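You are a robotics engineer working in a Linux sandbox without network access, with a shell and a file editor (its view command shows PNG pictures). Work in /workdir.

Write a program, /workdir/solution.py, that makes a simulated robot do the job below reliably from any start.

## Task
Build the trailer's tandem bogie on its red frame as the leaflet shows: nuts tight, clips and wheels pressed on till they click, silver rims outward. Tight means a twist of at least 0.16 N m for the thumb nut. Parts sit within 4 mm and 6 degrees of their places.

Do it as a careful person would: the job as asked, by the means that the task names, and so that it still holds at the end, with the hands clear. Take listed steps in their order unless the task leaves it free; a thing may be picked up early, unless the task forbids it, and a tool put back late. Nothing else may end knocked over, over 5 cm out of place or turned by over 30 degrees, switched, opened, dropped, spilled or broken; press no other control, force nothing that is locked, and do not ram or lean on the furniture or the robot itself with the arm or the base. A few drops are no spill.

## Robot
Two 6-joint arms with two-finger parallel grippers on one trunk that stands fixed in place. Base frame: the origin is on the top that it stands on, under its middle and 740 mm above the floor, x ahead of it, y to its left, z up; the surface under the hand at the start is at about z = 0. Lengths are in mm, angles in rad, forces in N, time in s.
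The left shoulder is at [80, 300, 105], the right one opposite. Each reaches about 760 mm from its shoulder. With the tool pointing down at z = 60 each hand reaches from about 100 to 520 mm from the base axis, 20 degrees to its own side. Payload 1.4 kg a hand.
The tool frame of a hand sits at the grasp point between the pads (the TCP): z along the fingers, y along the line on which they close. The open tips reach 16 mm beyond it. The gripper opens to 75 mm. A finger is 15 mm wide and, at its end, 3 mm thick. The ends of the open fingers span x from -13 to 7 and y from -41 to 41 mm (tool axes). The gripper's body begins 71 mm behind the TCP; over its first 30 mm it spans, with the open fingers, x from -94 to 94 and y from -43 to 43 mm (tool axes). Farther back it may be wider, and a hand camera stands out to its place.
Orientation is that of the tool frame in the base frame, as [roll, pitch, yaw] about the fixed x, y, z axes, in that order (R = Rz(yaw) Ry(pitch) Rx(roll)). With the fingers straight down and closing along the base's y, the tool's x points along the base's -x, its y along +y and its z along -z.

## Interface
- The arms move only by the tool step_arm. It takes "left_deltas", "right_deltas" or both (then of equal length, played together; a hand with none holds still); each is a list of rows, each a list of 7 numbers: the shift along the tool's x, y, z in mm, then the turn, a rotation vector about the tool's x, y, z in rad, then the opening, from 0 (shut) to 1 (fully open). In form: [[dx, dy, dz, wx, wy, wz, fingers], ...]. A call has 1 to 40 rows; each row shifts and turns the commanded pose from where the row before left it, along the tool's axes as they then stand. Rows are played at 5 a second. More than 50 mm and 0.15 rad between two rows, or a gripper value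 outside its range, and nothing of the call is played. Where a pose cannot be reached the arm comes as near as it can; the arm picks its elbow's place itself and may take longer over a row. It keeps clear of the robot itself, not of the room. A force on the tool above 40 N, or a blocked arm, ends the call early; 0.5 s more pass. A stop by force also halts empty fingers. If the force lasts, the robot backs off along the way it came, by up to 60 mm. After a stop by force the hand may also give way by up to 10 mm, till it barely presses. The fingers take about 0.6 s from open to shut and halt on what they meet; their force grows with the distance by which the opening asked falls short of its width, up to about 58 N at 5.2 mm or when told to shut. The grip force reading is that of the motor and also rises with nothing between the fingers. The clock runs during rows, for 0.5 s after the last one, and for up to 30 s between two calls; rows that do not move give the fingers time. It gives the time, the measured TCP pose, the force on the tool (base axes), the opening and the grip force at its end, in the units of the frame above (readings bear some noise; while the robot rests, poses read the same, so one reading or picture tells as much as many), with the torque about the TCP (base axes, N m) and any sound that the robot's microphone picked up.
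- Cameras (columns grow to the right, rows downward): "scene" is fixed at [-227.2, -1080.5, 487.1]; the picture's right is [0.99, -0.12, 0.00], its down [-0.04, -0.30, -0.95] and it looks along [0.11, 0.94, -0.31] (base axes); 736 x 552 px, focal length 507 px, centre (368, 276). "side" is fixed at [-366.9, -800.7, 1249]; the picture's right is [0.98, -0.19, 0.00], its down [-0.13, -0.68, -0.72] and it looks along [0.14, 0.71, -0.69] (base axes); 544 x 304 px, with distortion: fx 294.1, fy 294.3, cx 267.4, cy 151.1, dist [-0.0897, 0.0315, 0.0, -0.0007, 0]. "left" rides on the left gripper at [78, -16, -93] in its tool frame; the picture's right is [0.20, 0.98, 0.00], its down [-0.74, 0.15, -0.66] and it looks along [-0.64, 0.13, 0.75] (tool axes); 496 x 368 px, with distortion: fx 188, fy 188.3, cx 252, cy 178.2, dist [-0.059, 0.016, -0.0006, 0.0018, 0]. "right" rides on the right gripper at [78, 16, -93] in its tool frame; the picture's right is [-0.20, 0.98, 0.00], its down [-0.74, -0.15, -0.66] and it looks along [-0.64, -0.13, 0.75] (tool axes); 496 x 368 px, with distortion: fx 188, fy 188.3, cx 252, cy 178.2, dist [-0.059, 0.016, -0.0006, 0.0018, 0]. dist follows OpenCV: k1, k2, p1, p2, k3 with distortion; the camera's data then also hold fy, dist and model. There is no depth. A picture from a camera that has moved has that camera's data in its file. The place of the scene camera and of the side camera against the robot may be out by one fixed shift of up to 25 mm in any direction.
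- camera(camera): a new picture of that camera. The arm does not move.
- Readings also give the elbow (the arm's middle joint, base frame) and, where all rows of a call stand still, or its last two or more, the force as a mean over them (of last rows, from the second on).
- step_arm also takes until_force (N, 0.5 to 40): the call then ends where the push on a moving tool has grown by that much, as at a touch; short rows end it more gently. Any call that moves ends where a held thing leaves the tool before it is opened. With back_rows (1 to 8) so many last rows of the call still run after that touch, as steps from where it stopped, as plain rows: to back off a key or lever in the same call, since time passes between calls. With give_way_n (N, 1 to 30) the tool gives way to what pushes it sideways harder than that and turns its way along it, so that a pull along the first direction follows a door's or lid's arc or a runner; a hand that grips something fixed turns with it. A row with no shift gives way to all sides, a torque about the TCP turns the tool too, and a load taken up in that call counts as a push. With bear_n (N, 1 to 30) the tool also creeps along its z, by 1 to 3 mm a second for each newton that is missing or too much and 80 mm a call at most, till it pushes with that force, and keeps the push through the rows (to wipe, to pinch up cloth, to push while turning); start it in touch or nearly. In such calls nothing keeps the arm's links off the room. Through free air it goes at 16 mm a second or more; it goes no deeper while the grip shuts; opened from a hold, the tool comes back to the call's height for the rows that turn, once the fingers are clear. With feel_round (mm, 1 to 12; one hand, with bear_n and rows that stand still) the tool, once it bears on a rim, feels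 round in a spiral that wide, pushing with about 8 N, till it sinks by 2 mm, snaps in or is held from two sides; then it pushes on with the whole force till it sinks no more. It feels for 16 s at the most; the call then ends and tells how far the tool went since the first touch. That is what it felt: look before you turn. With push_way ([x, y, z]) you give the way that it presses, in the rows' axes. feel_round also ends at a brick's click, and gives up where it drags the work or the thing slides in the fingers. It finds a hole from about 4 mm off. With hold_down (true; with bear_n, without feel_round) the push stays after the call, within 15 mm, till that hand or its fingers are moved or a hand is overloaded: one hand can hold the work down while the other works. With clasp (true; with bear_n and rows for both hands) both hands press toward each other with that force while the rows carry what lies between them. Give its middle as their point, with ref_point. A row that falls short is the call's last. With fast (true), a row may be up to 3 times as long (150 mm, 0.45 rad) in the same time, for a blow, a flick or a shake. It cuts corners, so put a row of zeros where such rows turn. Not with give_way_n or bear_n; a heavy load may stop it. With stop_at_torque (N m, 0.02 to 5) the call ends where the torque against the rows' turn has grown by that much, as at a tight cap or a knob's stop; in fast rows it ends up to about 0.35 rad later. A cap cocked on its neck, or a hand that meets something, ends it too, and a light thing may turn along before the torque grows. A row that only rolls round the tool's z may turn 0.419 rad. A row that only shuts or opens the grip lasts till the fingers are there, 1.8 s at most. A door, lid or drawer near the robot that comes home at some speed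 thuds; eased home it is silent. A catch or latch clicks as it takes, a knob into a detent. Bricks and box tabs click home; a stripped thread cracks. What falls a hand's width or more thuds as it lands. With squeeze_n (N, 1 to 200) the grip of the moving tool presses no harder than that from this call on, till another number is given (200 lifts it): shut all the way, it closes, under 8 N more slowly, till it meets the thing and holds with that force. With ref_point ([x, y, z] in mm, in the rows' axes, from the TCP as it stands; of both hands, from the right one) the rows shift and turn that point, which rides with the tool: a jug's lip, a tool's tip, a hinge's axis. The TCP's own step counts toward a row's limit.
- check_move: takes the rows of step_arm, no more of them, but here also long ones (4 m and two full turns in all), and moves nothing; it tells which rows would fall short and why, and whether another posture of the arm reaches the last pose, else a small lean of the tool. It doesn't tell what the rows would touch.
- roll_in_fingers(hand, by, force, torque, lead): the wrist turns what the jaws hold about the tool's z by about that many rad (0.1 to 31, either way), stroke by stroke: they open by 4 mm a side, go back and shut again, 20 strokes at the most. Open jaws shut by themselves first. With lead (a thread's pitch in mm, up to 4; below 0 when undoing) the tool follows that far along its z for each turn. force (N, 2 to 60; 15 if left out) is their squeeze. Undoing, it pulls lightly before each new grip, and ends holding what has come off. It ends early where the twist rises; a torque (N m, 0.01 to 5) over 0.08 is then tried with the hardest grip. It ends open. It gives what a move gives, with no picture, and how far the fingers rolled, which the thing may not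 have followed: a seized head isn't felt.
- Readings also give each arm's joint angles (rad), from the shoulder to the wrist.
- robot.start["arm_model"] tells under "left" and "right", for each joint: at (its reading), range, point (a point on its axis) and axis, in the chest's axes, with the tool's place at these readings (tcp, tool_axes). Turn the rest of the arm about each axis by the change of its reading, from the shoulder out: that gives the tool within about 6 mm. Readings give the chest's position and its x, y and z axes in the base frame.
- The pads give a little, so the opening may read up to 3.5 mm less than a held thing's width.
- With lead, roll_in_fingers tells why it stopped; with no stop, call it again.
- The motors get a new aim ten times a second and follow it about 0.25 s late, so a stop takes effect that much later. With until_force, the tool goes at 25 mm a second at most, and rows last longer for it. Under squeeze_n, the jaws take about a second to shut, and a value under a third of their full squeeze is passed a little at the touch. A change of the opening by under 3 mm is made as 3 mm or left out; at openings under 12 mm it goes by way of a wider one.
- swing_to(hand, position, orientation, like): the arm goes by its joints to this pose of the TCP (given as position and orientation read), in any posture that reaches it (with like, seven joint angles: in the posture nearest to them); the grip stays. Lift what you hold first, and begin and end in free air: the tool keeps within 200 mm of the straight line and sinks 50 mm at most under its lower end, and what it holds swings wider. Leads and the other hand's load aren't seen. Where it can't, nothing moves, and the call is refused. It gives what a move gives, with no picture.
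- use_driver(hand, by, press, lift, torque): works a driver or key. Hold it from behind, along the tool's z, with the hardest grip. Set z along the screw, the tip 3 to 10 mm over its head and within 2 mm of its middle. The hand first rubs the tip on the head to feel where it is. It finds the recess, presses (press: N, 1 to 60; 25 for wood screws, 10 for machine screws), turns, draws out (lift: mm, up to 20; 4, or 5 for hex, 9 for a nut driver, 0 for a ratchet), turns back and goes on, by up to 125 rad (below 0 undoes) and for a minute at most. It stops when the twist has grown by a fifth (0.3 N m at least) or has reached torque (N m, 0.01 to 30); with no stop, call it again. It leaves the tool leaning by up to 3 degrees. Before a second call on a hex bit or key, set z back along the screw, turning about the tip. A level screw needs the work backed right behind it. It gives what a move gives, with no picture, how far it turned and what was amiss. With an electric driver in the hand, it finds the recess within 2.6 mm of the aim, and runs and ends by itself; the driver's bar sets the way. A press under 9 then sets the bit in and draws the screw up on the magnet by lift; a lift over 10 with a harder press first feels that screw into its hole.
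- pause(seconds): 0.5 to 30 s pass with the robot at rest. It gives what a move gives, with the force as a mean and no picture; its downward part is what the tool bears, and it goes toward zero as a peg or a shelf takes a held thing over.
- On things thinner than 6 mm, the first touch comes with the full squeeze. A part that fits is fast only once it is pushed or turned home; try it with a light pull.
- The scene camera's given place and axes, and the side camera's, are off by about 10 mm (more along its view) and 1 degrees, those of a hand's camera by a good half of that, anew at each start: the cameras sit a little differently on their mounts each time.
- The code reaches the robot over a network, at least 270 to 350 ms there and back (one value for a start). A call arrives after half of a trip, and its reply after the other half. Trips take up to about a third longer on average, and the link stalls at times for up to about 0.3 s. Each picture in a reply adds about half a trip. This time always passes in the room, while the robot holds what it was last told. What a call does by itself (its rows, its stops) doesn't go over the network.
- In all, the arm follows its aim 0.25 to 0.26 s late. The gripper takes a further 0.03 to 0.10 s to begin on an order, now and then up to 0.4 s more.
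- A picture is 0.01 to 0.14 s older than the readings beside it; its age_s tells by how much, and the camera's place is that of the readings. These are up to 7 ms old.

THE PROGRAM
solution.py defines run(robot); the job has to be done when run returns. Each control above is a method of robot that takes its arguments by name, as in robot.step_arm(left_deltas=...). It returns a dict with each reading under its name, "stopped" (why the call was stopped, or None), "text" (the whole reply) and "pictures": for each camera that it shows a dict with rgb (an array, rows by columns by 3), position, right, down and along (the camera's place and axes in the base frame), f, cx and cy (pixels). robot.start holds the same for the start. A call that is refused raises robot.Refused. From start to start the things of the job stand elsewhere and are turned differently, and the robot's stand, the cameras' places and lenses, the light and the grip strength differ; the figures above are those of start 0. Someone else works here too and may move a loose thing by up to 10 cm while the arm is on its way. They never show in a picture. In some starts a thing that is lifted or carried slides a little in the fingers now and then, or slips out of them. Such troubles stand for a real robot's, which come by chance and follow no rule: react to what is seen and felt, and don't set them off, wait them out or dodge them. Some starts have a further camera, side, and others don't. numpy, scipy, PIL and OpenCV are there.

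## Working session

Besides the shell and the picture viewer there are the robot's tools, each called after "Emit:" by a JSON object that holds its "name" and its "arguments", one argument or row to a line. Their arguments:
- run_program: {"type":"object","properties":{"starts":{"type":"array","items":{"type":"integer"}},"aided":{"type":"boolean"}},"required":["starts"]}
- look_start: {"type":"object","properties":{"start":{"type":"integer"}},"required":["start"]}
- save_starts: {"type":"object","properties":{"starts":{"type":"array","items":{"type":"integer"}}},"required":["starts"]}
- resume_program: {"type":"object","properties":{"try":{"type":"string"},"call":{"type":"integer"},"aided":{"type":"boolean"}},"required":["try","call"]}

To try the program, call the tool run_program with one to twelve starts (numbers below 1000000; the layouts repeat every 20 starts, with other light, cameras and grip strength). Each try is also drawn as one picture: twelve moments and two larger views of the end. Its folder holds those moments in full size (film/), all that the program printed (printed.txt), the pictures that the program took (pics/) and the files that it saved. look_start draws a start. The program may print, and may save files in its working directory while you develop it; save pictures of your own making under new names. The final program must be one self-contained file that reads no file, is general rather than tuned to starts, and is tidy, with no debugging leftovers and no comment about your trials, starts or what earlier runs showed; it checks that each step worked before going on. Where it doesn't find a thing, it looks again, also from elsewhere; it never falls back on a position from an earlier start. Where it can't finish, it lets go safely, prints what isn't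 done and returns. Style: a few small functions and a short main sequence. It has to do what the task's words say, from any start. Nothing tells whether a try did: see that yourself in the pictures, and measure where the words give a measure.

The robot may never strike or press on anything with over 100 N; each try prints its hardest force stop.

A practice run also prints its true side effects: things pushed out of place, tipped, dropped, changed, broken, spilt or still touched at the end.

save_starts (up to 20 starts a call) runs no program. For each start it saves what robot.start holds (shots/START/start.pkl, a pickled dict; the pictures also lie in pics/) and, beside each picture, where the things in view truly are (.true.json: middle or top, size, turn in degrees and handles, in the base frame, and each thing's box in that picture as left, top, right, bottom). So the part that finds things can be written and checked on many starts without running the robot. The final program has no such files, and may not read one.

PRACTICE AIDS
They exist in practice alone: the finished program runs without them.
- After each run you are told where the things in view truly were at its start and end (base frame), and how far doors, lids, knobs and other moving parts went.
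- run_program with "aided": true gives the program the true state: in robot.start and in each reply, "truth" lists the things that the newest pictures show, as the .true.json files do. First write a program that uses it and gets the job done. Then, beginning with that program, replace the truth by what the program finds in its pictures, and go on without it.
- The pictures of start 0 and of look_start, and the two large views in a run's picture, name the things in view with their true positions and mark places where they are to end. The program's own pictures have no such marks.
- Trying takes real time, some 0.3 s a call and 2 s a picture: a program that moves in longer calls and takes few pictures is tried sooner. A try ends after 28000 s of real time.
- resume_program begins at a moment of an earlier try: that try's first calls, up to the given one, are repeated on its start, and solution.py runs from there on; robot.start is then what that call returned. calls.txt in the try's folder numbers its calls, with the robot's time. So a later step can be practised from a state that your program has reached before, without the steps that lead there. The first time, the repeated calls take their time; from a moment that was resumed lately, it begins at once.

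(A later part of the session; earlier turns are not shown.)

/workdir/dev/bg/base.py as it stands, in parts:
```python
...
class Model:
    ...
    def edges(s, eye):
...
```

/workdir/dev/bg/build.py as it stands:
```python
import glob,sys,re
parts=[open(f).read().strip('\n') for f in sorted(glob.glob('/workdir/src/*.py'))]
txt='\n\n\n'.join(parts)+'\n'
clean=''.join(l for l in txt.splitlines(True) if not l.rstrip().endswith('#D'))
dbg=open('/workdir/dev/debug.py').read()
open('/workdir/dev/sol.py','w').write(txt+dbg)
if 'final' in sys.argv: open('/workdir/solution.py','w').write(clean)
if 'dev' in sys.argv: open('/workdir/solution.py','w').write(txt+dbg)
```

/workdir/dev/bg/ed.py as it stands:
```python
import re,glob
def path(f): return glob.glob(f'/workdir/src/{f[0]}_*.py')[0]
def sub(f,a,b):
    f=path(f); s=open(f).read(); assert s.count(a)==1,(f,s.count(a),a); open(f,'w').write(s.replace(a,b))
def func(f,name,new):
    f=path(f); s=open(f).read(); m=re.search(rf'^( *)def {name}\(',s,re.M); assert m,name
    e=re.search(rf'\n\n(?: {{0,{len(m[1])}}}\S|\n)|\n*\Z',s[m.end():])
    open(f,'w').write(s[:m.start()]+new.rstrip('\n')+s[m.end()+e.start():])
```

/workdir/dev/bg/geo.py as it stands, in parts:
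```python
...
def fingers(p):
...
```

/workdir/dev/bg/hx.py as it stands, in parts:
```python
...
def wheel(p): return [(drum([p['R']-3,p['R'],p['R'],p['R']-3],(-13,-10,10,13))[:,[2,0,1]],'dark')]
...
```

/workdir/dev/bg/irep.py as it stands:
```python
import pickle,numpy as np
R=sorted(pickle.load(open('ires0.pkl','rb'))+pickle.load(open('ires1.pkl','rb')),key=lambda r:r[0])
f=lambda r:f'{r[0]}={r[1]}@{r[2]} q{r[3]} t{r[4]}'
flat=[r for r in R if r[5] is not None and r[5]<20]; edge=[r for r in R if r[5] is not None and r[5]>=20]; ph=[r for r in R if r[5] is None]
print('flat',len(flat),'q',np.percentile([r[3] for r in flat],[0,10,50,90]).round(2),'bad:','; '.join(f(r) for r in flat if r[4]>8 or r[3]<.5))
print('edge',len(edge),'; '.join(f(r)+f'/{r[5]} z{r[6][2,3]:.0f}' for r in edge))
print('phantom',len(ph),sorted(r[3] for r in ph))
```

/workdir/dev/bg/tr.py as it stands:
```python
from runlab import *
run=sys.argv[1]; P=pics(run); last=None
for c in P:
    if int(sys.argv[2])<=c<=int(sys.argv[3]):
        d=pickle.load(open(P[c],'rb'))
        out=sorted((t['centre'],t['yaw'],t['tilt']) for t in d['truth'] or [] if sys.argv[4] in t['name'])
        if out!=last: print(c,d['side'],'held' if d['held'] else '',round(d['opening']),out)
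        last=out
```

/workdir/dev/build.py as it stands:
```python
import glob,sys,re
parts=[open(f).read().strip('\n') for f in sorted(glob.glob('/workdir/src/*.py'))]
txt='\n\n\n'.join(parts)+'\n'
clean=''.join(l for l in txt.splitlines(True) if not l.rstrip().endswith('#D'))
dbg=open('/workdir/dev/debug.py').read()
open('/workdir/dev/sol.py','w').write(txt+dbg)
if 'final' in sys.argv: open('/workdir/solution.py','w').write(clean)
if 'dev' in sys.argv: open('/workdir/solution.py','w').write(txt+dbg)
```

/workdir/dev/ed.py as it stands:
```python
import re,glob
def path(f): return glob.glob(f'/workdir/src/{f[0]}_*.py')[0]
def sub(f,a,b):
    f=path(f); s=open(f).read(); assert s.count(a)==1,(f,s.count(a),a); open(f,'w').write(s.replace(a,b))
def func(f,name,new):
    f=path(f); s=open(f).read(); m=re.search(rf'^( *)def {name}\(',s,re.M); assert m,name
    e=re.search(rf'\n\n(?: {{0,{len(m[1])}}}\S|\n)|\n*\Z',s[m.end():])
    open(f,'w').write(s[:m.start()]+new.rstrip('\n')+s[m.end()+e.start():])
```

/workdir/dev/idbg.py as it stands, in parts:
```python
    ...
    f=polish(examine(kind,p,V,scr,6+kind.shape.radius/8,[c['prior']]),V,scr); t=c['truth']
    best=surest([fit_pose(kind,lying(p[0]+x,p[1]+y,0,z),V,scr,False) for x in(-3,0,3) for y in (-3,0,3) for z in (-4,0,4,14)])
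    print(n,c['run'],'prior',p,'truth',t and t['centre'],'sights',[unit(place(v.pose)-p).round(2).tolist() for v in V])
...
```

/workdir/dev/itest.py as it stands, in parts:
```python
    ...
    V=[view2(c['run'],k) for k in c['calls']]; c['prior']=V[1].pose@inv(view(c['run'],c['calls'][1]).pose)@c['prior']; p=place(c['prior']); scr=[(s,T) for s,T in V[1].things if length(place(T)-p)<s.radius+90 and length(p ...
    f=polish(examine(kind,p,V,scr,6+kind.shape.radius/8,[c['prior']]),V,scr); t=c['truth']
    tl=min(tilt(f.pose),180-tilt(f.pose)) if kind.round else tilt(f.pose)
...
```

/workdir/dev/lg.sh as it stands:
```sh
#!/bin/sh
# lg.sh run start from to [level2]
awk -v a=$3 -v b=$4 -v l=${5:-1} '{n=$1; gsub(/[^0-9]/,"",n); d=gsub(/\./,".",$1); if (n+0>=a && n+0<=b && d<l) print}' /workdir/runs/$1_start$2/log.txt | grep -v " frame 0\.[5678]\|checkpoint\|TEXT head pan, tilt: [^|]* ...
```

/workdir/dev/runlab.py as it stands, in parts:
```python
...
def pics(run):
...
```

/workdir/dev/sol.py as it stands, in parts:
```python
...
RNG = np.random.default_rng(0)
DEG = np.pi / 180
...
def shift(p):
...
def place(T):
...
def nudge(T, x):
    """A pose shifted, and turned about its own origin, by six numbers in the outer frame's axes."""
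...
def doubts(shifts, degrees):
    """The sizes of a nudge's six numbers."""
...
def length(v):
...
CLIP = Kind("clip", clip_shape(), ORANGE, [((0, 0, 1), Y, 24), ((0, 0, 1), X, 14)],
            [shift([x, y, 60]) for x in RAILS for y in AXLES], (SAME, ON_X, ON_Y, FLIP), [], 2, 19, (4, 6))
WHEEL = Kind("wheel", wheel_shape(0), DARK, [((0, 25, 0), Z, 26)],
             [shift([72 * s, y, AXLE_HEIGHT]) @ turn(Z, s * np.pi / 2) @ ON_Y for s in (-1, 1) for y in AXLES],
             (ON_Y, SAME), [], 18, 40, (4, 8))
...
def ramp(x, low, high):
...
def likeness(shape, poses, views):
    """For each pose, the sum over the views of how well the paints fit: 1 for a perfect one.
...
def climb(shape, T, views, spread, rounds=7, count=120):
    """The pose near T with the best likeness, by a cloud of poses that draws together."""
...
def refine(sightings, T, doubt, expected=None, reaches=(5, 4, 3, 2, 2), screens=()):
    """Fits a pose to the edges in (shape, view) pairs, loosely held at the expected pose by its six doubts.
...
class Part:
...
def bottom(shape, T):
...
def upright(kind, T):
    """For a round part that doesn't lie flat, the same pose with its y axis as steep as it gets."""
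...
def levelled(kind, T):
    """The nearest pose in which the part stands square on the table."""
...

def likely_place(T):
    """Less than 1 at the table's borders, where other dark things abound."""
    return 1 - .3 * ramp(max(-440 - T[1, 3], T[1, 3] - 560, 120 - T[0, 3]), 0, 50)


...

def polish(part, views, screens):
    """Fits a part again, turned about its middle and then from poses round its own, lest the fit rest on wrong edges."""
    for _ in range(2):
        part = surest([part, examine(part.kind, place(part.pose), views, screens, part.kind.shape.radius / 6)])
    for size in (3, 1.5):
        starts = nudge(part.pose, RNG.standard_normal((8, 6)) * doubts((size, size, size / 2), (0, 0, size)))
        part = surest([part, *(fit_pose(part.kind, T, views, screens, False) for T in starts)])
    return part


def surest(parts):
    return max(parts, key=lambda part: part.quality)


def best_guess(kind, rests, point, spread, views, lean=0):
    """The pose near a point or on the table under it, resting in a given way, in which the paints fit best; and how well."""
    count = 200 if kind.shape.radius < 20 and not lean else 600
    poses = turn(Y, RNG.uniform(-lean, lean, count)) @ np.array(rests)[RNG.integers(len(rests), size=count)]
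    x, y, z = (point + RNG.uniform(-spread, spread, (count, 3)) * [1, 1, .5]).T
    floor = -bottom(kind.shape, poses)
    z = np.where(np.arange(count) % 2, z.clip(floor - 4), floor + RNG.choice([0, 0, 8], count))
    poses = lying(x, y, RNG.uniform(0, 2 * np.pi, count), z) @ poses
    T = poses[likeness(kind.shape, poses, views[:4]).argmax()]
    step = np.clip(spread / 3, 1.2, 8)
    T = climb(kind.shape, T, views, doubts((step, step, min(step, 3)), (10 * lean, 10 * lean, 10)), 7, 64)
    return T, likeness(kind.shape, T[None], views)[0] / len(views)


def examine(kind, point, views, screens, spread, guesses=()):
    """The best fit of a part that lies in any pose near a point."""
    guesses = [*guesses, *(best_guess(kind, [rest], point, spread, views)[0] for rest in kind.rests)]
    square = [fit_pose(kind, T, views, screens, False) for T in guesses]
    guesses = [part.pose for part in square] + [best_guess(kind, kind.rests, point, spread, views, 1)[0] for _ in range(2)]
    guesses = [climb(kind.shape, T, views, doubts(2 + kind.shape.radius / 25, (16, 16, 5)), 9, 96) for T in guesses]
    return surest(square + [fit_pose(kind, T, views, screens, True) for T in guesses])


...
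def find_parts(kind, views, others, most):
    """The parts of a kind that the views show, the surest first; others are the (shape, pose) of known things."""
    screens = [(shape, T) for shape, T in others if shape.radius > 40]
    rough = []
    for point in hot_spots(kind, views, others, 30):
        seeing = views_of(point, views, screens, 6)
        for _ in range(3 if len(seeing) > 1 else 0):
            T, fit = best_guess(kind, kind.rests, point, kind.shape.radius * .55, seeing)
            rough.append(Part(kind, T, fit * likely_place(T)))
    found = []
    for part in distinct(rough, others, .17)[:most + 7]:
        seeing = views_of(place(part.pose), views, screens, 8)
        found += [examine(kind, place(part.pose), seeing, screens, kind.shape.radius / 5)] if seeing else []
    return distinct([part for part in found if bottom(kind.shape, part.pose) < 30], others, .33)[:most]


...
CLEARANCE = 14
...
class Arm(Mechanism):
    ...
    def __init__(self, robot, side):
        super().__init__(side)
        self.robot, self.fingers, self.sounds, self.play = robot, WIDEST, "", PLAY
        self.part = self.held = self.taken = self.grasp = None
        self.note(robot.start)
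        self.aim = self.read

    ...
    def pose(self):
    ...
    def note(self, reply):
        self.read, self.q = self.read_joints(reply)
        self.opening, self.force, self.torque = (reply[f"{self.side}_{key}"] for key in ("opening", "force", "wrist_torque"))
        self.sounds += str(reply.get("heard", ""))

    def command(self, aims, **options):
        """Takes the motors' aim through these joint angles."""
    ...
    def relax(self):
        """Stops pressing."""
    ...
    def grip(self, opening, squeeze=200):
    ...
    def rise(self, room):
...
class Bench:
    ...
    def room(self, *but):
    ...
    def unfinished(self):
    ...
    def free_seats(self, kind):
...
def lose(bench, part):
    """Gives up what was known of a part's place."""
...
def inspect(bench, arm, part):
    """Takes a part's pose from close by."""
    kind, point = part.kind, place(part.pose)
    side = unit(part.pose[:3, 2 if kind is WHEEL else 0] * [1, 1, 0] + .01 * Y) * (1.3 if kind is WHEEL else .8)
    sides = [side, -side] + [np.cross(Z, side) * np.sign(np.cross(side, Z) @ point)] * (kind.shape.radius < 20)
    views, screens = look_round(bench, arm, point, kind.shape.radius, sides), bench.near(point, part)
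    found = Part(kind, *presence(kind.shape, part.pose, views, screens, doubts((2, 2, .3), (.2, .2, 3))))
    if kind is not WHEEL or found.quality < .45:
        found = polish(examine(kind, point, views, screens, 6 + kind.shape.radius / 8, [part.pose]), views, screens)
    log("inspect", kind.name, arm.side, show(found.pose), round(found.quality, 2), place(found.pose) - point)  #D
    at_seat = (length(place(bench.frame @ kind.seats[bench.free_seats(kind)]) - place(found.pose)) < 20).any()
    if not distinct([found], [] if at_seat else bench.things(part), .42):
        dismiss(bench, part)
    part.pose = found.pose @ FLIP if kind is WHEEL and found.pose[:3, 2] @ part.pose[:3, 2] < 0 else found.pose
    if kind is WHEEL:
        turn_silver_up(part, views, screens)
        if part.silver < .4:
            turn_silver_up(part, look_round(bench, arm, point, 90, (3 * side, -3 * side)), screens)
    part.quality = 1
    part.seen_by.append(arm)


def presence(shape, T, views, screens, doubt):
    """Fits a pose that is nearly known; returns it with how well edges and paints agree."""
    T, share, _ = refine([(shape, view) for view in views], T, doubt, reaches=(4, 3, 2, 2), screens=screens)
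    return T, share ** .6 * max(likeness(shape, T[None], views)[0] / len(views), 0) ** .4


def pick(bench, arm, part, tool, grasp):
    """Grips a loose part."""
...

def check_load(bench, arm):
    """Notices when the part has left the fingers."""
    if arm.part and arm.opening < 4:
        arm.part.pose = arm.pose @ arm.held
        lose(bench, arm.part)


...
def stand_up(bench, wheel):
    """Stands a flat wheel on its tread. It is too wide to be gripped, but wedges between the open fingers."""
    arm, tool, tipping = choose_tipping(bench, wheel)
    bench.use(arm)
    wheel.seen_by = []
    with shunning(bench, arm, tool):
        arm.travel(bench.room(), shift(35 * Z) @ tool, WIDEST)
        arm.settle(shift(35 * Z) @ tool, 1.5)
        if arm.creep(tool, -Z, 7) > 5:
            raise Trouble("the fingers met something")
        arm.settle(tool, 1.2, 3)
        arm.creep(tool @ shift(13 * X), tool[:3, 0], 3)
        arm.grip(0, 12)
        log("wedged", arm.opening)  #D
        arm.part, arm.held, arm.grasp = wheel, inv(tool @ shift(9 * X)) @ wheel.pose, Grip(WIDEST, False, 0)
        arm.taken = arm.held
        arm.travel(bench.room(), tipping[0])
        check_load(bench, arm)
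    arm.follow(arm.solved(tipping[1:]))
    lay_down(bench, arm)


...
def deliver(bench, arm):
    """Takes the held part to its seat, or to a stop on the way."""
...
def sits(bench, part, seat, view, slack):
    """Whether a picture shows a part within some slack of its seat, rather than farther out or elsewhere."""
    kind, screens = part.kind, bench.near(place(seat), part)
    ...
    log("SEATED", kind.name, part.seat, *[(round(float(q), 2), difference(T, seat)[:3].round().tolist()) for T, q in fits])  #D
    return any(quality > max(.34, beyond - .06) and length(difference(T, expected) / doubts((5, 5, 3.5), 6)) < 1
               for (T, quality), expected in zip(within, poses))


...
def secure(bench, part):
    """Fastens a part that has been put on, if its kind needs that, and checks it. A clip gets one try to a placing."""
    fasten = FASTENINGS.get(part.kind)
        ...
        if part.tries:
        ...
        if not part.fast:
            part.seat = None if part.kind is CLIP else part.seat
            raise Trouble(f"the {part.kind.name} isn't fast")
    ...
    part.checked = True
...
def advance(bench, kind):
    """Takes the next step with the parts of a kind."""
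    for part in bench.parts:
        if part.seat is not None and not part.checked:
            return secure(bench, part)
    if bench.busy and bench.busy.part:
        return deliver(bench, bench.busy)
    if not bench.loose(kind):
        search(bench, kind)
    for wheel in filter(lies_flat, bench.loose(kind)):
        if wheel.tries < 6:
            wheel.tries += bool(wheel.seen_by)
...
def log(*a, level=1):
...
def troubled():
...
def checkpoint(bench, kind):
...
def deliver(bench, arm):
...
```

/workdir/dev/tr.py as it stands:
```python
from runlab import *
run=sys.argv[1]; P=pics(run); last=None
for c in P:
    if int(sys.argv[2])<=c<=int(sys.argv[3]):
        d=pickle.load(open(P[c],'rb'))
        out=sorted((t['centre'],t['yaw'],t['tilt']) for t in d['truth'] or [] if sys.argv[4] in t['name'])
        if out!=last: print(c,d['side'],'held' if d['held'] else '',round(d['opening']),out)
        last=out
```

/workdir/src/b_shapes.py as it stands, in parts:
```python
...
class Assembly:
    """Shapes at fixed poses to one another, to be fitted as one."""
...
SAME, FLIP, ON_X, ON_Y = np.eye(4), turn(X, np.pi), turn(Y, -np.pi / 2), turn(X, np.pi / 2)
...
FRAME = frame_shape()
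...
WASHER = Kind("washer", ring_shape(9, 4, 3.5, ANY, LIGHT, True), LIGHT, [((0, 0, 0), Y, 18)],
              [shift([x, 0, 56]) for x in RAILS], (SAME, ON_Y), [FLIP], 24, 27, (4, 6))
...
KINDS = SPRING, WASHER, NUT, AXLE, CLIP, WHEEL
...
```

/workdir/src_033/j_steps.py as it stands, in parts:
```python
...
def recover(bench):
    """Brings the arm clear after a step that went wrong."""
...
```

```bash
cd /workdir/dev; export OMP_NUM_THREADS=1; cat > p5.py <<'E'
from ed import *
func('e','likely_place','''def plausibility(kind, T):
    """Less than 1 for a part that leans, lies in an unusual way, or at the table's borders, where dark things abound."""
    square = ramp(abs(upright(kind, T)[2, :3]).max(), np.cos(8 * DEG), np.cos(2 * DEG))
    usual = (.94 + .06 * square) * (1 if kind.round or T[2, 2] > .7 else .97)
    inland = 1 - .3 * ramp(max(-440 - T[1, 3], T[1, 3] - 560, 120 - T[0, 3]), 0, 50)
    return usual * inland * ramp(bottom(kind.shape, T), -12, -4)
''')
func('e','fit_pose','''def presence(shape, T, views, screens, doubt, expected=None):
    """Fits a pose that is nearly known; returns it with how well edges and paints agree."""
    T, share, _ = refine([(shape, view) for view in views], T, doubt, expected, (4, 3, 2, 2), screens)
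    return T, share ** .6 * max(likeness(shape, T[None], views)[0] / len(views), 0) ** .4


def fit_pose(kind, T, views, screens, leaning):
    """Fits a loose part's pose from near T, square on its support or free to lean."""
    level = levelled(kind, T)
    T = upright(kind, T) if leaning else shift(place(T) - place(level)) @ level
    T, quality = presence(kind.shape, T, views, screens, doubts((9, 9, 2), (6, 6, 20) if leaning else (.01, .01, 20)), level)
    return Part(kind, upright(kind, T), quality * plausibility(kind, T))
''')
func('e','polish','''def polish(part, views, screens):
    """Fits a part again from poses round its own, lest the fit rest on wrong edges."""
    for size in (3, 1.5):
        starts = nudge(part.pose, RNG.standard_normal((8, 6)) * doubts((size, size, size / 2), (0, 0, size)))
        part = surest([part, *(fit_pose(part.kind, T, views, screens, False) for T in starts)])
    return part


def agreement(part, views, screens):
    """How well a pose agrees with the views if each of them may be out by a little."""
    shape, total = part.kind.shape, 0
    for view in views:
        T = climb(shape, part.pose, [view], doubts(.8, (.1, .1, 1)), 4, 48)
        share = refine([(shape, view)], T, doubts(1, (.1, .1, 2)), None, (3, 2, 2), screens)[1]
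        total += share ** .4 * max(likeness(shape, T[None], [view])[0], 0) ** .6
    return total / len(views) * plausibility(part.kind, part.pose)


def study(part, views, screens):
    """The best fit of a part in close views: first of its place, then of the way that it lies there."""
    kind, radius = part.kind, part.kind.shape.radius
    part = surest(examine(kind, place(part.pose), views, screens, 6 + radius / 8, [part.pose]))
    rivals = [part, *examine(kind, place(part.pose), views, screens, radius / 6)]
    rivals += [polish(rival, views, screens) for rival in rivals[:len(kind.rests) + 1]]
    way = max(rivals, key=lambda rival: agreement(rival, views, screens)).pose
    return surest(rival for rival in rivals if abs(abs(rival.pose[2, 2]) - abs(way[2, 2])) < .01
                  and (kind.round or rival.pose[:3, 2] @ way[:3, 2] > .99))
''')
sub('e','''    """The best fit of a part that lies in any pose near a point."""''','''    """Fits of a part that lies in any pose near a point; first those in which it rests square."""''')
sub('e','''    return surest(square + [fit_pose(kind, T, views, screens, True) for T in guesses])''','''    return square + [fit_pose(kind, T, views, screens, True) for T in guesses]''')
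sub('e','fit * likely_place(T)','fit * plausibility(kind, T)')
sub('e','[examine(kind, place(part.pose), seeing, screens, kind.shape.radius / 5)]','[surest(examine(kind, place(part.pose), seeing, screens, kind.shape.radius / 5))]')
sub('j','polish(examine(kind, point, views, screens, 6 + kind.shape.radius / 8, [part.pose]), views, screens)','study(part, views, screens)')
sub('j','''def presence(shape, T, views, screens, doubt):
    """Fits a pose that is nearly known; returns it with how well edges and paints agree."""
    T, share, _ = refine([(shape, view) for view in views], T, doubt, reaches=(4, 3, 2, 2), screens=screens)
    return T, share ** .6 * max(likeness(shape, T[None], views)[0] / len(views), 0) ** .4


''','')
E
python p5.py; python build.py; sed -i "s/polish(examine(kind,p,V,scr,6+kind.shape.radius\/8,\[c\['prior'\]\]),V,scr)/study(Part(kind,c['prior']),V,scr)/" itest.py idbg.py;  time (python itest.py clip 0 & python itest.py clip 1; wait); python irep.py;  (python itest.py washer 0 & python itest.py washer 1; wait); python irep.py; grep "SEATED washer" ../runs/041_start34/log.txt | cut -c1-150
```

```text
flat 123 q [0.59 0.74 0.8  0.86] bad: 60=40:16@795 q0.77 t11
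edge 15 35=40:10@866 q0.69 t0/29 z64; 36=40:10@881 q0.67 t23/29 z31; 38=40:10@964 q0.63 t180/29 z32; 39=40:10@985 q0.5 t35/29 z29; 40=40:10@998 q0.55 t0/29 z25; 41=40:10@1005 q0.56 t22/29 z29; 42=40:10@1028 q0.67 t179/180 z10; 43=40:10@1048 q0.74 t177/180 z10; 44=40:10@1076 q0.67 t180/180 z8; 45=40:10@1101 q0.78 t180/180 z7; 46=40:10@1125 q0.75 t180/180 z7; 47=40:10@1149 q0.77 t178/180 z7; 48=40:10@1173 q0.77 t180/180 z7; 141=41:34@1158 q0.58 t90/90 z6; 143=41:34@1267 q0.66 t90/90 z8
phantom 18 [0.11, 0.54, 0.64, 0.68, 0.71, 0.71, 0.73, 0.77, 0.78, 0.8, 0.8, 0.81, 0.82, 0.84, 0.84, 0.85, 0.85, 0.85]
flat 49 q [0.7  0.72 0.79 0.85] bad: 
edge 10 35=41:22@299 q0.7 t90/90 z60; 64=41:34@259 q0.8 t90/90 z9; 65=41:34@277 q0.82 t89/90 z8; 66=41:34@293 q0.81 t90/90 z9; 67=41:34@310 q0.75 t88/90 z9; 68=41:34@327 q0.79 t90/90 z9; 69=41:34@344 q0.76 t90/90 z8; 70=41:34@368 q0.72 t89/90 z7; 71=41:34@377 q0.74 t90/90 z8; 72=41:34@395 q0.75 t90/90 z8
phantom 18 [0.05, 0.06, 0.21, 0.27, 0.27, 0.3, 0.32, 0.32, 0.32, 0.38, 0.39, 0.42, 0.42, 0.44, 0.44, 0.58, 0.6, 0.81]
[155] SEATED washer 0 (0.71, [-0.0, 1.0, -0.0]) (0.42, [-0.0, 0.0, 6.0])
[622] SEATED washer 1 (0.36, [0.0, 0.0, -0.0]) (0.32, [0.0, -0.0, 6.0])
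real	2m38.575s
user	5m7.053s
sys	0m0.582s
```

```bash
cd /workdir/dev; export OMP_NUM_THREADS=1; python - <<'E'
from ed import *
sub('e','''    square = ramp(abs(upright(kind, T)[2, :3]).max(), np.cos(8 * DEG), np.cos(2 * DEG))
    usual = (.94 + .06 * square) * (1 if kind.round or T[2, 2] > .7 else .97)
''','''    usual = (1 if abs(upright(kind, T)[2, :3]).max() > .9999 else .94) * (1 if kind.round or T[2, 2] > .7 else .97)
''')
E
python build.py; cat > stest.py <<'E'
from runlab import *
import collections
K={k.name:k for k in KINDS}; R=collections.defaultdict(list)
for run in [r for r in sorted(os.listdir('/workdir/runs')) if r[:3] in sys.argv[1:]]:
    P=pics(run)
    for l in open(f'/workdir/runs/{run}/log.txt'):
        m=re.match(r'\[(\d+)\] SEATED ([a-z ]+) (\d) \(([\d.]+)',l)
        if not m or int(m[1]) not in P: continue
        q=float(m[4]); kind=K[m[2]]
        if kind is WASHER:
            v=view(run,int(m[1])); F,parts=v.d['state']; seat=kind.seats[int(m[3])]
            bog=Assembly([(FRAME,SAME)]+[(K[n].shape,K[n].seats[s]) for n,T,s in parts if s is not None and n!='washer'])
            F=refine([(bog,v)],F,doubts((3,3,1.2),(.3,.3,1.5)),None,(6,4,3,2))[0]
            scr=[(s,T) for s,T in v.things if length(place(T)-place(F@seat))<s.radius+90 and (s is not kind.shape or length(place(T)-place(F@seat))>20)]
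            q=round(float(presence(kind.shape,F@seat,[v],scr,doubts(1.5,1.5))[1]),2)
        R[m[2]].append((q,run[1:3]+':'+run[9:]+'@'+m[1]))
for k,v in R.items(): print(k,len(v),np.percentile([a for a,_ in v],[10,50,90]).round(2),' '.join(f'{a}({b})' for a,b in sorted(v)[:9]))
E
python stest.py 040 041
```

```text
leaf spring 41 [0.44 0.52 0.6 ] 0.26(40:3@120) 0.38(41:35@163) 0.4(40:1@124) 0.44(40:16@116) 0.44(41:22@201) 0.45(41:25@145) 0.47(40:19@116) 0.48(41:20@85) 0.48(41:37@168)
washer 42 [0.61 0.73 0.79] 0.19(41:22@291) 0.32(41:22@293) 0.33(41:22@289) 0.33(41:34@622) 0.61(41:20@164) 0.64(40:13@301) 0.64(40:3@202) 0.65(41:22@256) 0.65(41:35@205)
thumb nut 41 [0.5  0.73 0.79] 0.2(41:34@847) 0.21(41:34@850) 0.25(41:34@852) 0.42(41:37@427) 0.5(40:3@347) 0.54(41:35@401) 0.57(40:10@541) 0.57(41:37@599) 0.58(40:19@531)
axle 38 [0.45 0.52 0.57] 0.39(41:31@814) 0.41(40:13@661) 0.43(41:35@637) 0.44(40:7@620) 0.45(40:13@626) 0.46(40:19@595) 0.46(40:1@592) 0.46(41:35@605) 0.5(40:7@658)
clip 70 [0.79 0.83 0.87] 0.6(41:34@1151) 0.75(40:1@855) 0.75(41:37@815) 0.76(40:13@764) 0.77(41:25@938) 0.78(40:16@721) 0.78(41:35@811) 0.79(40:13@719) 0.79(40:6@911)
wheel 51 [0.48 0.65 0.71] 0.33(41:35@1129) 0.35(40:16@1093) 0.39(41:25@1180) 0.39(41:28@1422) 0.47(41:28@1639) 0.48(41:31@1440) 0.49(40:3@1256) 0.52(41:28@1546) 0.53(41:20@917)
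```

```bash
cd /workdir/dev; for s in 29 32 35; do a=$(grep -m1 FORCED ../runs/041_start$s/log.txt | sed 's/\[\([0-9]*\)\].*/\1/'); echo == $s; W=150 ./lg.sh 041 $s $a $((a+135)) | grep -v "route\|shine\|TEXT" | sed 's/np.float64//' | head -17; python tr.py 041_start$s $a $((a+135)) wheel | sed 's/([^)]*57.0\][^)]*)//g' | awk 'length>30' | head -2; done
```

```text
== 29
[1037] FORCED DROP (357.1,44.5,44.3 yaw -120 z [0.71, -0.43, 0.55])
[1037] TROUBLE the wheel isn't where it was
[1046] searched wheel [('(328.0,51.0,11.6 yaw 78 z [-0.0, 0.0, 1.0])', (0.73))]
[1050] inspect wheel left (327.8,50.9,12.6 yaw 78 z [-0.0, -0.0, 1.0]) 0.8 [-0.3 -0. 1. ]
[1050] tipping 7.0 9 (364.3,56.4,19.6 yaw -172 z [0.0, 0.0, -1.0]) (166.2,61.4,94.7 yaw 160 z [0.93, -0.34, -0.1])
[1068] wedged 74.4
[1074] choose wheel [[0.6]] stops 0 [0.] 0 2
[1081] inspect wheel right (175.1,85.5,56.6 yaw 85 z [1.0, -0.08, -0.0]) 0.14 [7.6 27.7 13.6]
[1081] TROUBLE the wheel isn't where it was
[1091] searched wheel [('(606.2,53.6,48.2 yaw -92 z [0.19, -0.19, -0.96])', (0.51))]
[1096] inspect wheel left (603.6,77.6,27.7 yaw 66 z [0.03, -0.25, 0.97]) 0.36 [-2.5 24.1 -20.5]
[1096] TROUBLE the wheel isn't where it was
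[1109] searched wheel []
[1109] TROUBLE no wheel is to be seen
[1112] resync [-0.2 -0.3 -0. ] 38.1
[1156] searched wheel [('(528.6,29.0,11.3 yaw -41 z [-0.0, 0.0, 1.0])', (0.73))]
[1161] inspect wheel left (528.0,29.0,11.9 yaw -42 z [-0.0, 0.0, 1.0]) 0.62 [-0.6 -0. 0.6]
1040 left  75 [, , , ([329.0, 50.0, 13.0], 161.0, 0)]
1042 left  75 [, , ([276.0, 167.0, 11.0], -107.0, 0), , ([329.0, 50.0, 13.0], 161.0, 0)]
== 32
[1097] FORCED DROP (343.5,-240.1,47.3 yaw -90 z [-0.83, -0.0, -0.55])
[1097] TROUBLE the wheel isn't where it was
[1106] searched wheel [('(310.6,-240.3,9.7 yaw 24 z [-0.0, 0.0, -1.0])', (0.6))]
[1110] inspect wheel right (310.7,-240.6,9.8 yaw 25 z [0.0, -0.0, -1.0]) 0.57 [0. -0.3 0.2]
[1110] tipping inf 9 (344.3,-225.2,16.9 yaw -155 z [0.0, -0.0, -1.0]) (172.0,-46.5,94.7 yaw 60 z [-0.5, -0.86, -0.1])
[1110] TROUBLE no room to stand the wheel up
[1111] tipping inf 9 (344.3,-225.2,16.9 yaw -155 z [0.0, -0.0, -1.0]) (172.0,-46.5,94.7 yaw 60 z [-0.5, -0.86, -0.1])
[1111] TROUBLE no room to stand the wheel up
[1112] tipping inf 9 (344.3,-225.2,16.9 yaw -155 z [0.0, -0.0, -1.0]) (172.0,-46.5,94.7 yaw 60 z [-0.5, -0.86, -0.1])
[1112] TROUBLE no room to stand the wheel up
[1113] tipping inf 9 (344.3,-225.2,16.9 yaw -155 z [0.0, -0.0, -1.0]) (172.0,-46.5,94.7 yaw 60 z [-0.5, -0.86, -0.1])
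[1113] TROUBLE no room to stand the wheel up
[1114] tipping inf 9 (344.3,-225.2,16.9 yaw -155 z [0.0, -0.0, -1.0]) (172.0,-46.5,94.7 yaw 60 z [-0.5, -0.86, -0.1])
[1114] TROUBLE no room to stand the wheel up
[1115] tipping inf 9 (344.3,-225.2,16.9 yaw -155 z [0.0, -0.0, -1.0]) (172.0,-46.5,94.7 yaw 60 z [-0.5, -0.86, -0.1])
[1115] TROUBLE no room to stand the wheel up
[1116] choose wheel [[60.0]] stops 181 [0.] 0 0
1100 right  75 [([301.0, -244.0, 13.0], 3.0, 180), , , ]
1102 right  75 [([221.0, -302.0, 11.0], -62.0, 0), ([301.0, -244.0, 13.0], 3.0, 180), , , ]
== 35
[1155] FORCED DROP (270.1,307.9,48.5 yaw 30 z [-0.42, 0.72, -0.55])
[1155] TROUBLE the wheel isn't where it was
[1164] searched wheel [('(259.7,336.8,12.7 yaw 44 z [-0.0, 0.0, -1.0])', (0.69))]
[1168] inspect wheel left (259.1,336.6,12.9 yaw 44 z [-0.0, -0.01, -1.0]) 0.71 [-0.6 -0.2 0.2]
[1168] tipping 6.0 10 (285.5,362.6,19.5 yaw -136 z [-0.0, -0.01, -1.0]) (318.6,163.8,94.7 yaw 110 z [0.34, -0.93, -0.1])
[1184] wedged 0.0
[1186] TROUBLE the wheel isn't where it was
[1196] searched wheel [('(251.1,325.6,13.1 yaw -16 z [0.0, 0.0, -1.0])', (0.67))]
[1200] inspect wheel left (250.9,325.8,13.3 yaw -15 z [-0.0, -0.01, -1.0]) 0.7 [-0.1 0.2 0.2]
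[1200] tipping 6.0 10 (286.6,316.1,20.3 yaw 165 z [-0.0, -0.01, -1.0]) (318.6,163.8,94.7 yaw 110 z [0.34, -0.93, -0.1])
[1215] wedged 73.7
[1221] choose wheel [[1.9]] stops 0 [0.] 0 3
[1227] inspect wheel left (294.0,181.8,53.6 yaw -114 z [-0.86, 0.38, -0.34]) 0.31 [-26.2 13.5 10.6]
[1227] TROUBLE the wheel isn't where it was
[1236] searched wheel [('(315.8,514.0,33.3 yaw -119 z [-0.04, 0.32, 0.95])', (0.4))]
[1240] inspect wheel left (329.6,493.7,51.5 yaw -137 z [-0.69, 0.73, -0.0]) 0.29 [13.8 -20.3 18.2]
[1240] TROUBLE the wheel isn't where it was
1158 left  75 [([255.0, 333.0, 13.0], 113.0, 180), , , ]
1224 left  74 [, ([313.0, 153.0, 105.0], -173.0, 179), , ]
```

```bash
cd /workdir/runs; for r in 033_* 034_* 040_* 041_*; do grep -B40 "TEXT.*held thing left" $r/log.txt | grep "gripped\|held thing left\|hover\|wedged" | tail -3 | cut -c1-75 | tr '\n' '|' | sed "s/^/$r /"; grep -q "held thing left" $r/log.txt && echo; done; cat 03[34]_*/log.txt 04*/log.txt | grep -c gripped; cd ../dev;  W=150 ./lg.sh 041 25 1055 1110 | grep -v "route\|shine" | head -14; python tr.py 041_start25 1055 1110 wheel | sed 's/([^)]*57.0\][^)]*)//g' | head -5
```

```text
033_start3 [800] hover wheel 0.42 [0.  0.1 0.1] [0.  0.  0.1] (231.2,-355.3,81.2 yaw -|[806] gripped 0.2 25.5 [-0.1  0.   0.2]|[808] TEXT head pan, tilt: [0.11, 0.838] | stopped in row 5 (right hand): t|
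033_start7 [480] hover axle 0.57 [ 0.8 -0.2  0.4] [ 0.1 -0.4 -0.2] (275.9,-302.4,28.5 |[486] gripped -0.5 9.4 [-0.   0.  -0.5]|[488] TEXT stopped in row 4 (right hand): the held thing left the tool; the|
034_start11 [841] hover axle 0.53 [-0.5 -0.2  0.4] [-0.5  0.2 -0.2] (263.8,-35.0,29.1 y|[847] gripped -0.1 9.2 [-0.2  0.  -0. ]|[848] TEXT stopped in row 5 (left hand): the held thing left the tool; the |
034_start15 [192] hover leaf spring 0.7 [0.  0.  0.9] [0.1 0.3 0. ] (180.0,-66.2,17.8 y|[197] gripped -0.5 16.2 [ 0.3  0.  -0.5]|[199] TEXT stopped in row 5 (right hand): the held thing left the tool; the|
040_start19 [995] hover wheel 0.56 [-0.3 -0.8  0.2] [-1.1  0.5 -1.1] (225.5,185.5,87.7 |[1002] gripped -1.2 25.5 [-0.5  0.   0.2]|[1003] TEXT stopped in row 6 (left hand): the held thing left the tool; the|
040_start6 [172] hover leaf spring 0.77 [-0.2 -0.2 -0.6] [-0.9 -0.4  0.2] (151.4,118.2|[181] gripped -1.7 13.3 [-0.3  0.  -0.2]|[183] TEXT stopped in row 1 (right hand): the held thing left the tool; the|
041_start25 [1203] gripped -0.5 25.5 [-0.1  0.  -0.5]|[1235] wedged 74.5|[1238] TEXT stopped in row 7 (right hand): the held thing left the tool; th|
041_start29 [1068] wedged 74.4|[1111] TEXT stopped in row 2 (left hand): the held thing left the tool; the|
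041_start35 [1215] wedged 73.7|[1251] TEXT stopped in row 3 (left hand): the held thing left the tool; the|
602
[1058] inspect wheel right (241.3,-194.5,50.8 yaw 151 z [-0.49, -0.87, -0.0]) 0.67 [-0.3 -0.5 0.8]
[1058] choose wheel [[1.3, 0.6], [1.3, 0.6]] stops 0 [-0. 0.] 0 1
[1061] hover wheel 0.7 [0.1 0.1 0.4] [0.8 -0.4 0.3] (232.9,-189.8,86.2 yaw 151 z [0.15, -0.08, -0.98])
[1068] gripped -0.8 25.5 [-0.6 0. 0. ]
[1069] TEXT stopped in row 6 (right hand): the held thing left the tool
[1070] resync [0.1 -0.2 -0. ] 16.27
[1070] TROUBLE stopped in row 6 (right hand): the held thing left the tool
[1071] choose wheel [[1.3, 1.3]] stops 0 [-0. 0.] 0 0
[1076] inspect wheel right (270.0,-144.7,50.0 yaw 150 z [-0.49, -0.87, -0.0]) 0.57 [-0. -0.6 0. ]
[1076] choose wheel [[1.3, 1.3]] stops 0 [-0. 0.] 0 0
[1079] hover wheel 0.76 [-0.1 -0.2 -0.2] [-0.2 0.1 0.4] (263.4,-141.0,85.5 yaw 150 z [0.0, 0.0, -1.0])
[1088] gripped 0.0 25.5 [0.2 0. 0.2]
[1095] load 0.64 [0. -0. -0.7] [-0.8 0.3 0.1] 25.5
1055 right  75 [([249.0, -195.0, 50.0], -121.0, 90), ([263.0, -170.0, 11.0], -121.0, 0), ([278.0, -145.0, 50.0], -121.0, 90), , ]
1073 right  75 [([249.0, -195.0, 50.0], 149.0, 90), ([278.0, -145.0, 50.0], -33.0, 90), , ]
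1076 right  75 [([249.0, -195.0, 50.0], 149.0, 90), ([263.0, -170.0, 11.0], -121.0, 0), ([278.0, -145.0, 50.0], -33.0, 90), , ]
1095 right held 26 [([249.0, -195.0, 50.0], 149.0, 90), , , ([469.0, -34.0, 59.0], 9.0, 91)]
```

```bash
cd /workdir/dev; export OMP_NUM_THREADS=1; cat > p6.py <<'E'
from ed import *
sub('g','''        self.part = self.held = self.taken = self.grasp = None
''','''        self.part = self.held = self.taken = self.grasp = self.popped = None
''')
sub('g','''        self.sounds += str(reply.get("heard", ""))

    def command''','''        self.listen(reply)

    def listen(self, reply):
        """Gathers the sounds; a pop that isn't from pulling at a clip is noted with the hand's place."""
        heard = str(reply.get("heard", ""))
        self.sounds += heard
        if "pop" in heard and not (self.part and self.part.kind is CLIP):
            self.popped = place(self.pose)

    def command''')
sub('g','''        self.sounds += str(reply.get("heard", ""))
        keep_picture''','''        self.listen(reply)
        keep_picture''')
sub('j','''    return any(quality > max(.34, beyond - .06)''','''    return any(quality > max(.48 if kind in (WASHER, CLIP) else .34, beyond - .06)''')
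func('j','check_load','''def check_load(bench, arm, gone=False):
    """Notices when the part has left the fingers."""
    if arm.part and (gone or arm.opening < 4):
        arm.part.pose = arm.pose @ arm.held
        lose(bench, arm.part)
''')
sub('j','''        arm.taken = arm.held
''','''        arm.taken, wheel.bound = arm.held, bench.free_seats(WHEEL)[0]
''')
sub('j','''    """Fastens a part that has been put on, if its kind needs that, and checks it. A clip gets one try to a placing."""''',
 '''    """Fastens a part that has been put on, if need be, and checks it. A clip that doesn't click at once is put on anew."""''')
sub('j','''None if part.kind is CLIP else part.seat''','''None if part.kind is CLIP and part.tries == 1 else part.seat''')
sub('j','''    for part in bench.parts:
        if part.seat is not None and not part.checked:
            return secure(bench, part)
    if bench.busy and bench.busy.part:
        return deliver(bench, bench.busy)
''','''    if bench.busy and bench.busy.part:
        return deliver(bench, bench.busy)
    for part in sorted(bench.parts, key=lambda part: KINDS.index(part.kind)):
        if part.seat is not None and not part.checked:
            return secure(bench, part)
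''')
func('j','attempt','''def recover(bench, arm, trouble):
    """Takes the strain off an arm after a step has gone wrong, and lifts it clear."""
    with suppress(Trouble):
        arm.relax()
        check_load(bench, arm, "left the tool" in str(trouble))
    with suppress(Trouble):
        if not arm.part and arm.fingers < arm.opening - 2:
            arm.grip(arm.opening + CLEARANCE)
        arm.rise(bench.room())


def heed_pop(bench, arm):
    """After a pop, the clip nearest to the hand has to be pressed home again."""
    point, arm.popped = arm.popped, None
    clips = [part for part in bench.parts if part.kind is CLIP and part.fast]
    if point is not None and clips:
        clip = min(clips, key=lambda clip: length(place(clip.pose) - point))
        clip.fast, clip.checked, clip.tries = False, False, 1
        log("POPPED", clip.seat)  #D


def attempt(bench, step, *arguments):
    """Takes a step; returns whether it worked."""
    bench.step += 1
    checkpoint(bench, (bench.unfinished() or [WHEEL])[0])  #D
    try:
        step(bench, *arguments)
        return True
    except Trouble as trouble:
        log("TROUBLE", trouble)  #D
        if bench.busy:
            recover(bench, bench.busy, trouble)
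        troubled()  #D
        return False
    finally:
        for arm in bench.arms:
            heed_pop(bench, arm)
''')
E
python p6.py; echo '{"troubles":16,"calls":2400,"flat":0}' > config.json; python build.py dev; python undefined.py sol.py | grep -v "unused local"; sed -n '70,200p' debug.py
```

```text
unused ['AXLE_HEIGHT', 'PICS', 'os']
            if i[0] == "G": return Grip(*i[1:])
            if i[0] == "C": return globals()[i[1:]]
            k = next(k for k in KINDS if k.name == i[1:])
            return k if i[0] == "K" else k.shape
    return Loader(open(f, "rb")).load()


def checkpoint(bench, kind):
    BENCH[0] = bench
    log("checkpoint", kind.name, f"cpu {time.process_time():.0f} t {CLOCK[0]:.0f} at {time.strftime('%H:%M')} rss {resource.getrusage(0).ru_maxrss // 1024}")
    Saver(open(f"s{CALLS[0]}.pkl", "wb")).dump(bench)
    if CONFIG.get("until") == kind.name or CALLS[0] - CONFIG.get("call", 0) > CONFIG.get("calls", 1e9): raise KeyboardInterrupt


plain_run = run if "run" in globals() else None


def run(robot):
    global Bench
    LOGFILE[0] = open("log.txt", "w")
    robot = Counting(robot)
    try:
        if CONFIG.get("try"):
            CALLS[0] = CONFIG["call"]
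            bench = load_state(f"/workdir/runs/{CONFIG['try']}/s{CONFIG['call']}.pkl", robot)
            Bench.__new__ = lambda cls, robot: bench
            Bench.__init__ = lambda self, robot: None
        plain_run(robot)
    except KeyboardInterrupt:
        pass
    except Exception:
        log(traceback.format_exc()); print(traceback.format_exc()[-600:])
    print("cpu", round(time.process_time()), "calls", CALLS[0], "troubles", TROUBLES[0])


DROPPED = []
plain_deliver = deliver if "deliver" in globals() else None


def deliver(bench, arm):
    if not (CONFIG.get("flat") and arm.part.kind is WHEEL and len(bench.free_seats(WHEEL)) == 1 and not DROPPED):
        return plain_deliver(bench, arm)
    DROPPED.append(1); part = arm.part; room = bench.room()
    spots = np.array([s for s in free_spots(room.wide, 70) if s[1] * arm.sign > -60 and s[0] > 200][:4])
    yaw, lean = box(np.arange(0, 360, 30) * DEG, (-35 * DEG, 35 * DEG)).T
    poses = (shift(spots + 52 * Z)[:, None] @ turn(Z, yaw) @ turn(X, lean) @ upright(WHEEL, ON_Y)).reshape(-1, 4, 4)
    tools = (poses[:, None] @ WHEEL.symmetries @ inv(arm.held)).reshape(-1, 4, 4)
    c = hand_costs(bench, arm, room, tools, 26, 0)[0] + np.where(tools[:, 2, 2] < -.7, 0, 99) + RNG.uniform(0, 3, len(tools))
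    arm.travel(room, tools[c.argmin()]); part.pose = arm.pose @ arm.held; arm.grip(75); arm.command([arm.aim] * 4); log("FORCED DROP", show(part.pose))
    lose(bench, part)
```

```bash
cd /workdir; ls; cat dev/config.json; wc -l src/*; cp -r src src_042; cd dev; python build.py dev; python undefined.py sol.py | grep -v "unused local"
```

```text
dev
pics
runs
shots
solution.py
src
src_033
src_034
src_040
src_041
start0
{"troubles":16,"calls":2400,"flat":0}
   147 src/a_geometry.py
   229 src/b_shapes.py
   221 src/c_vision.py
   107 src/d_calibration.py
   189 src/e_finding.py
    80 src/f_heights.py
   186 src/g_motion.py
   126 src/h_bench.py
   280 src/i_planning.py
   516 src/j_steps.py
  2081 total
unused ['AXLE_HEIGHT', 'PICS', 'os']
```

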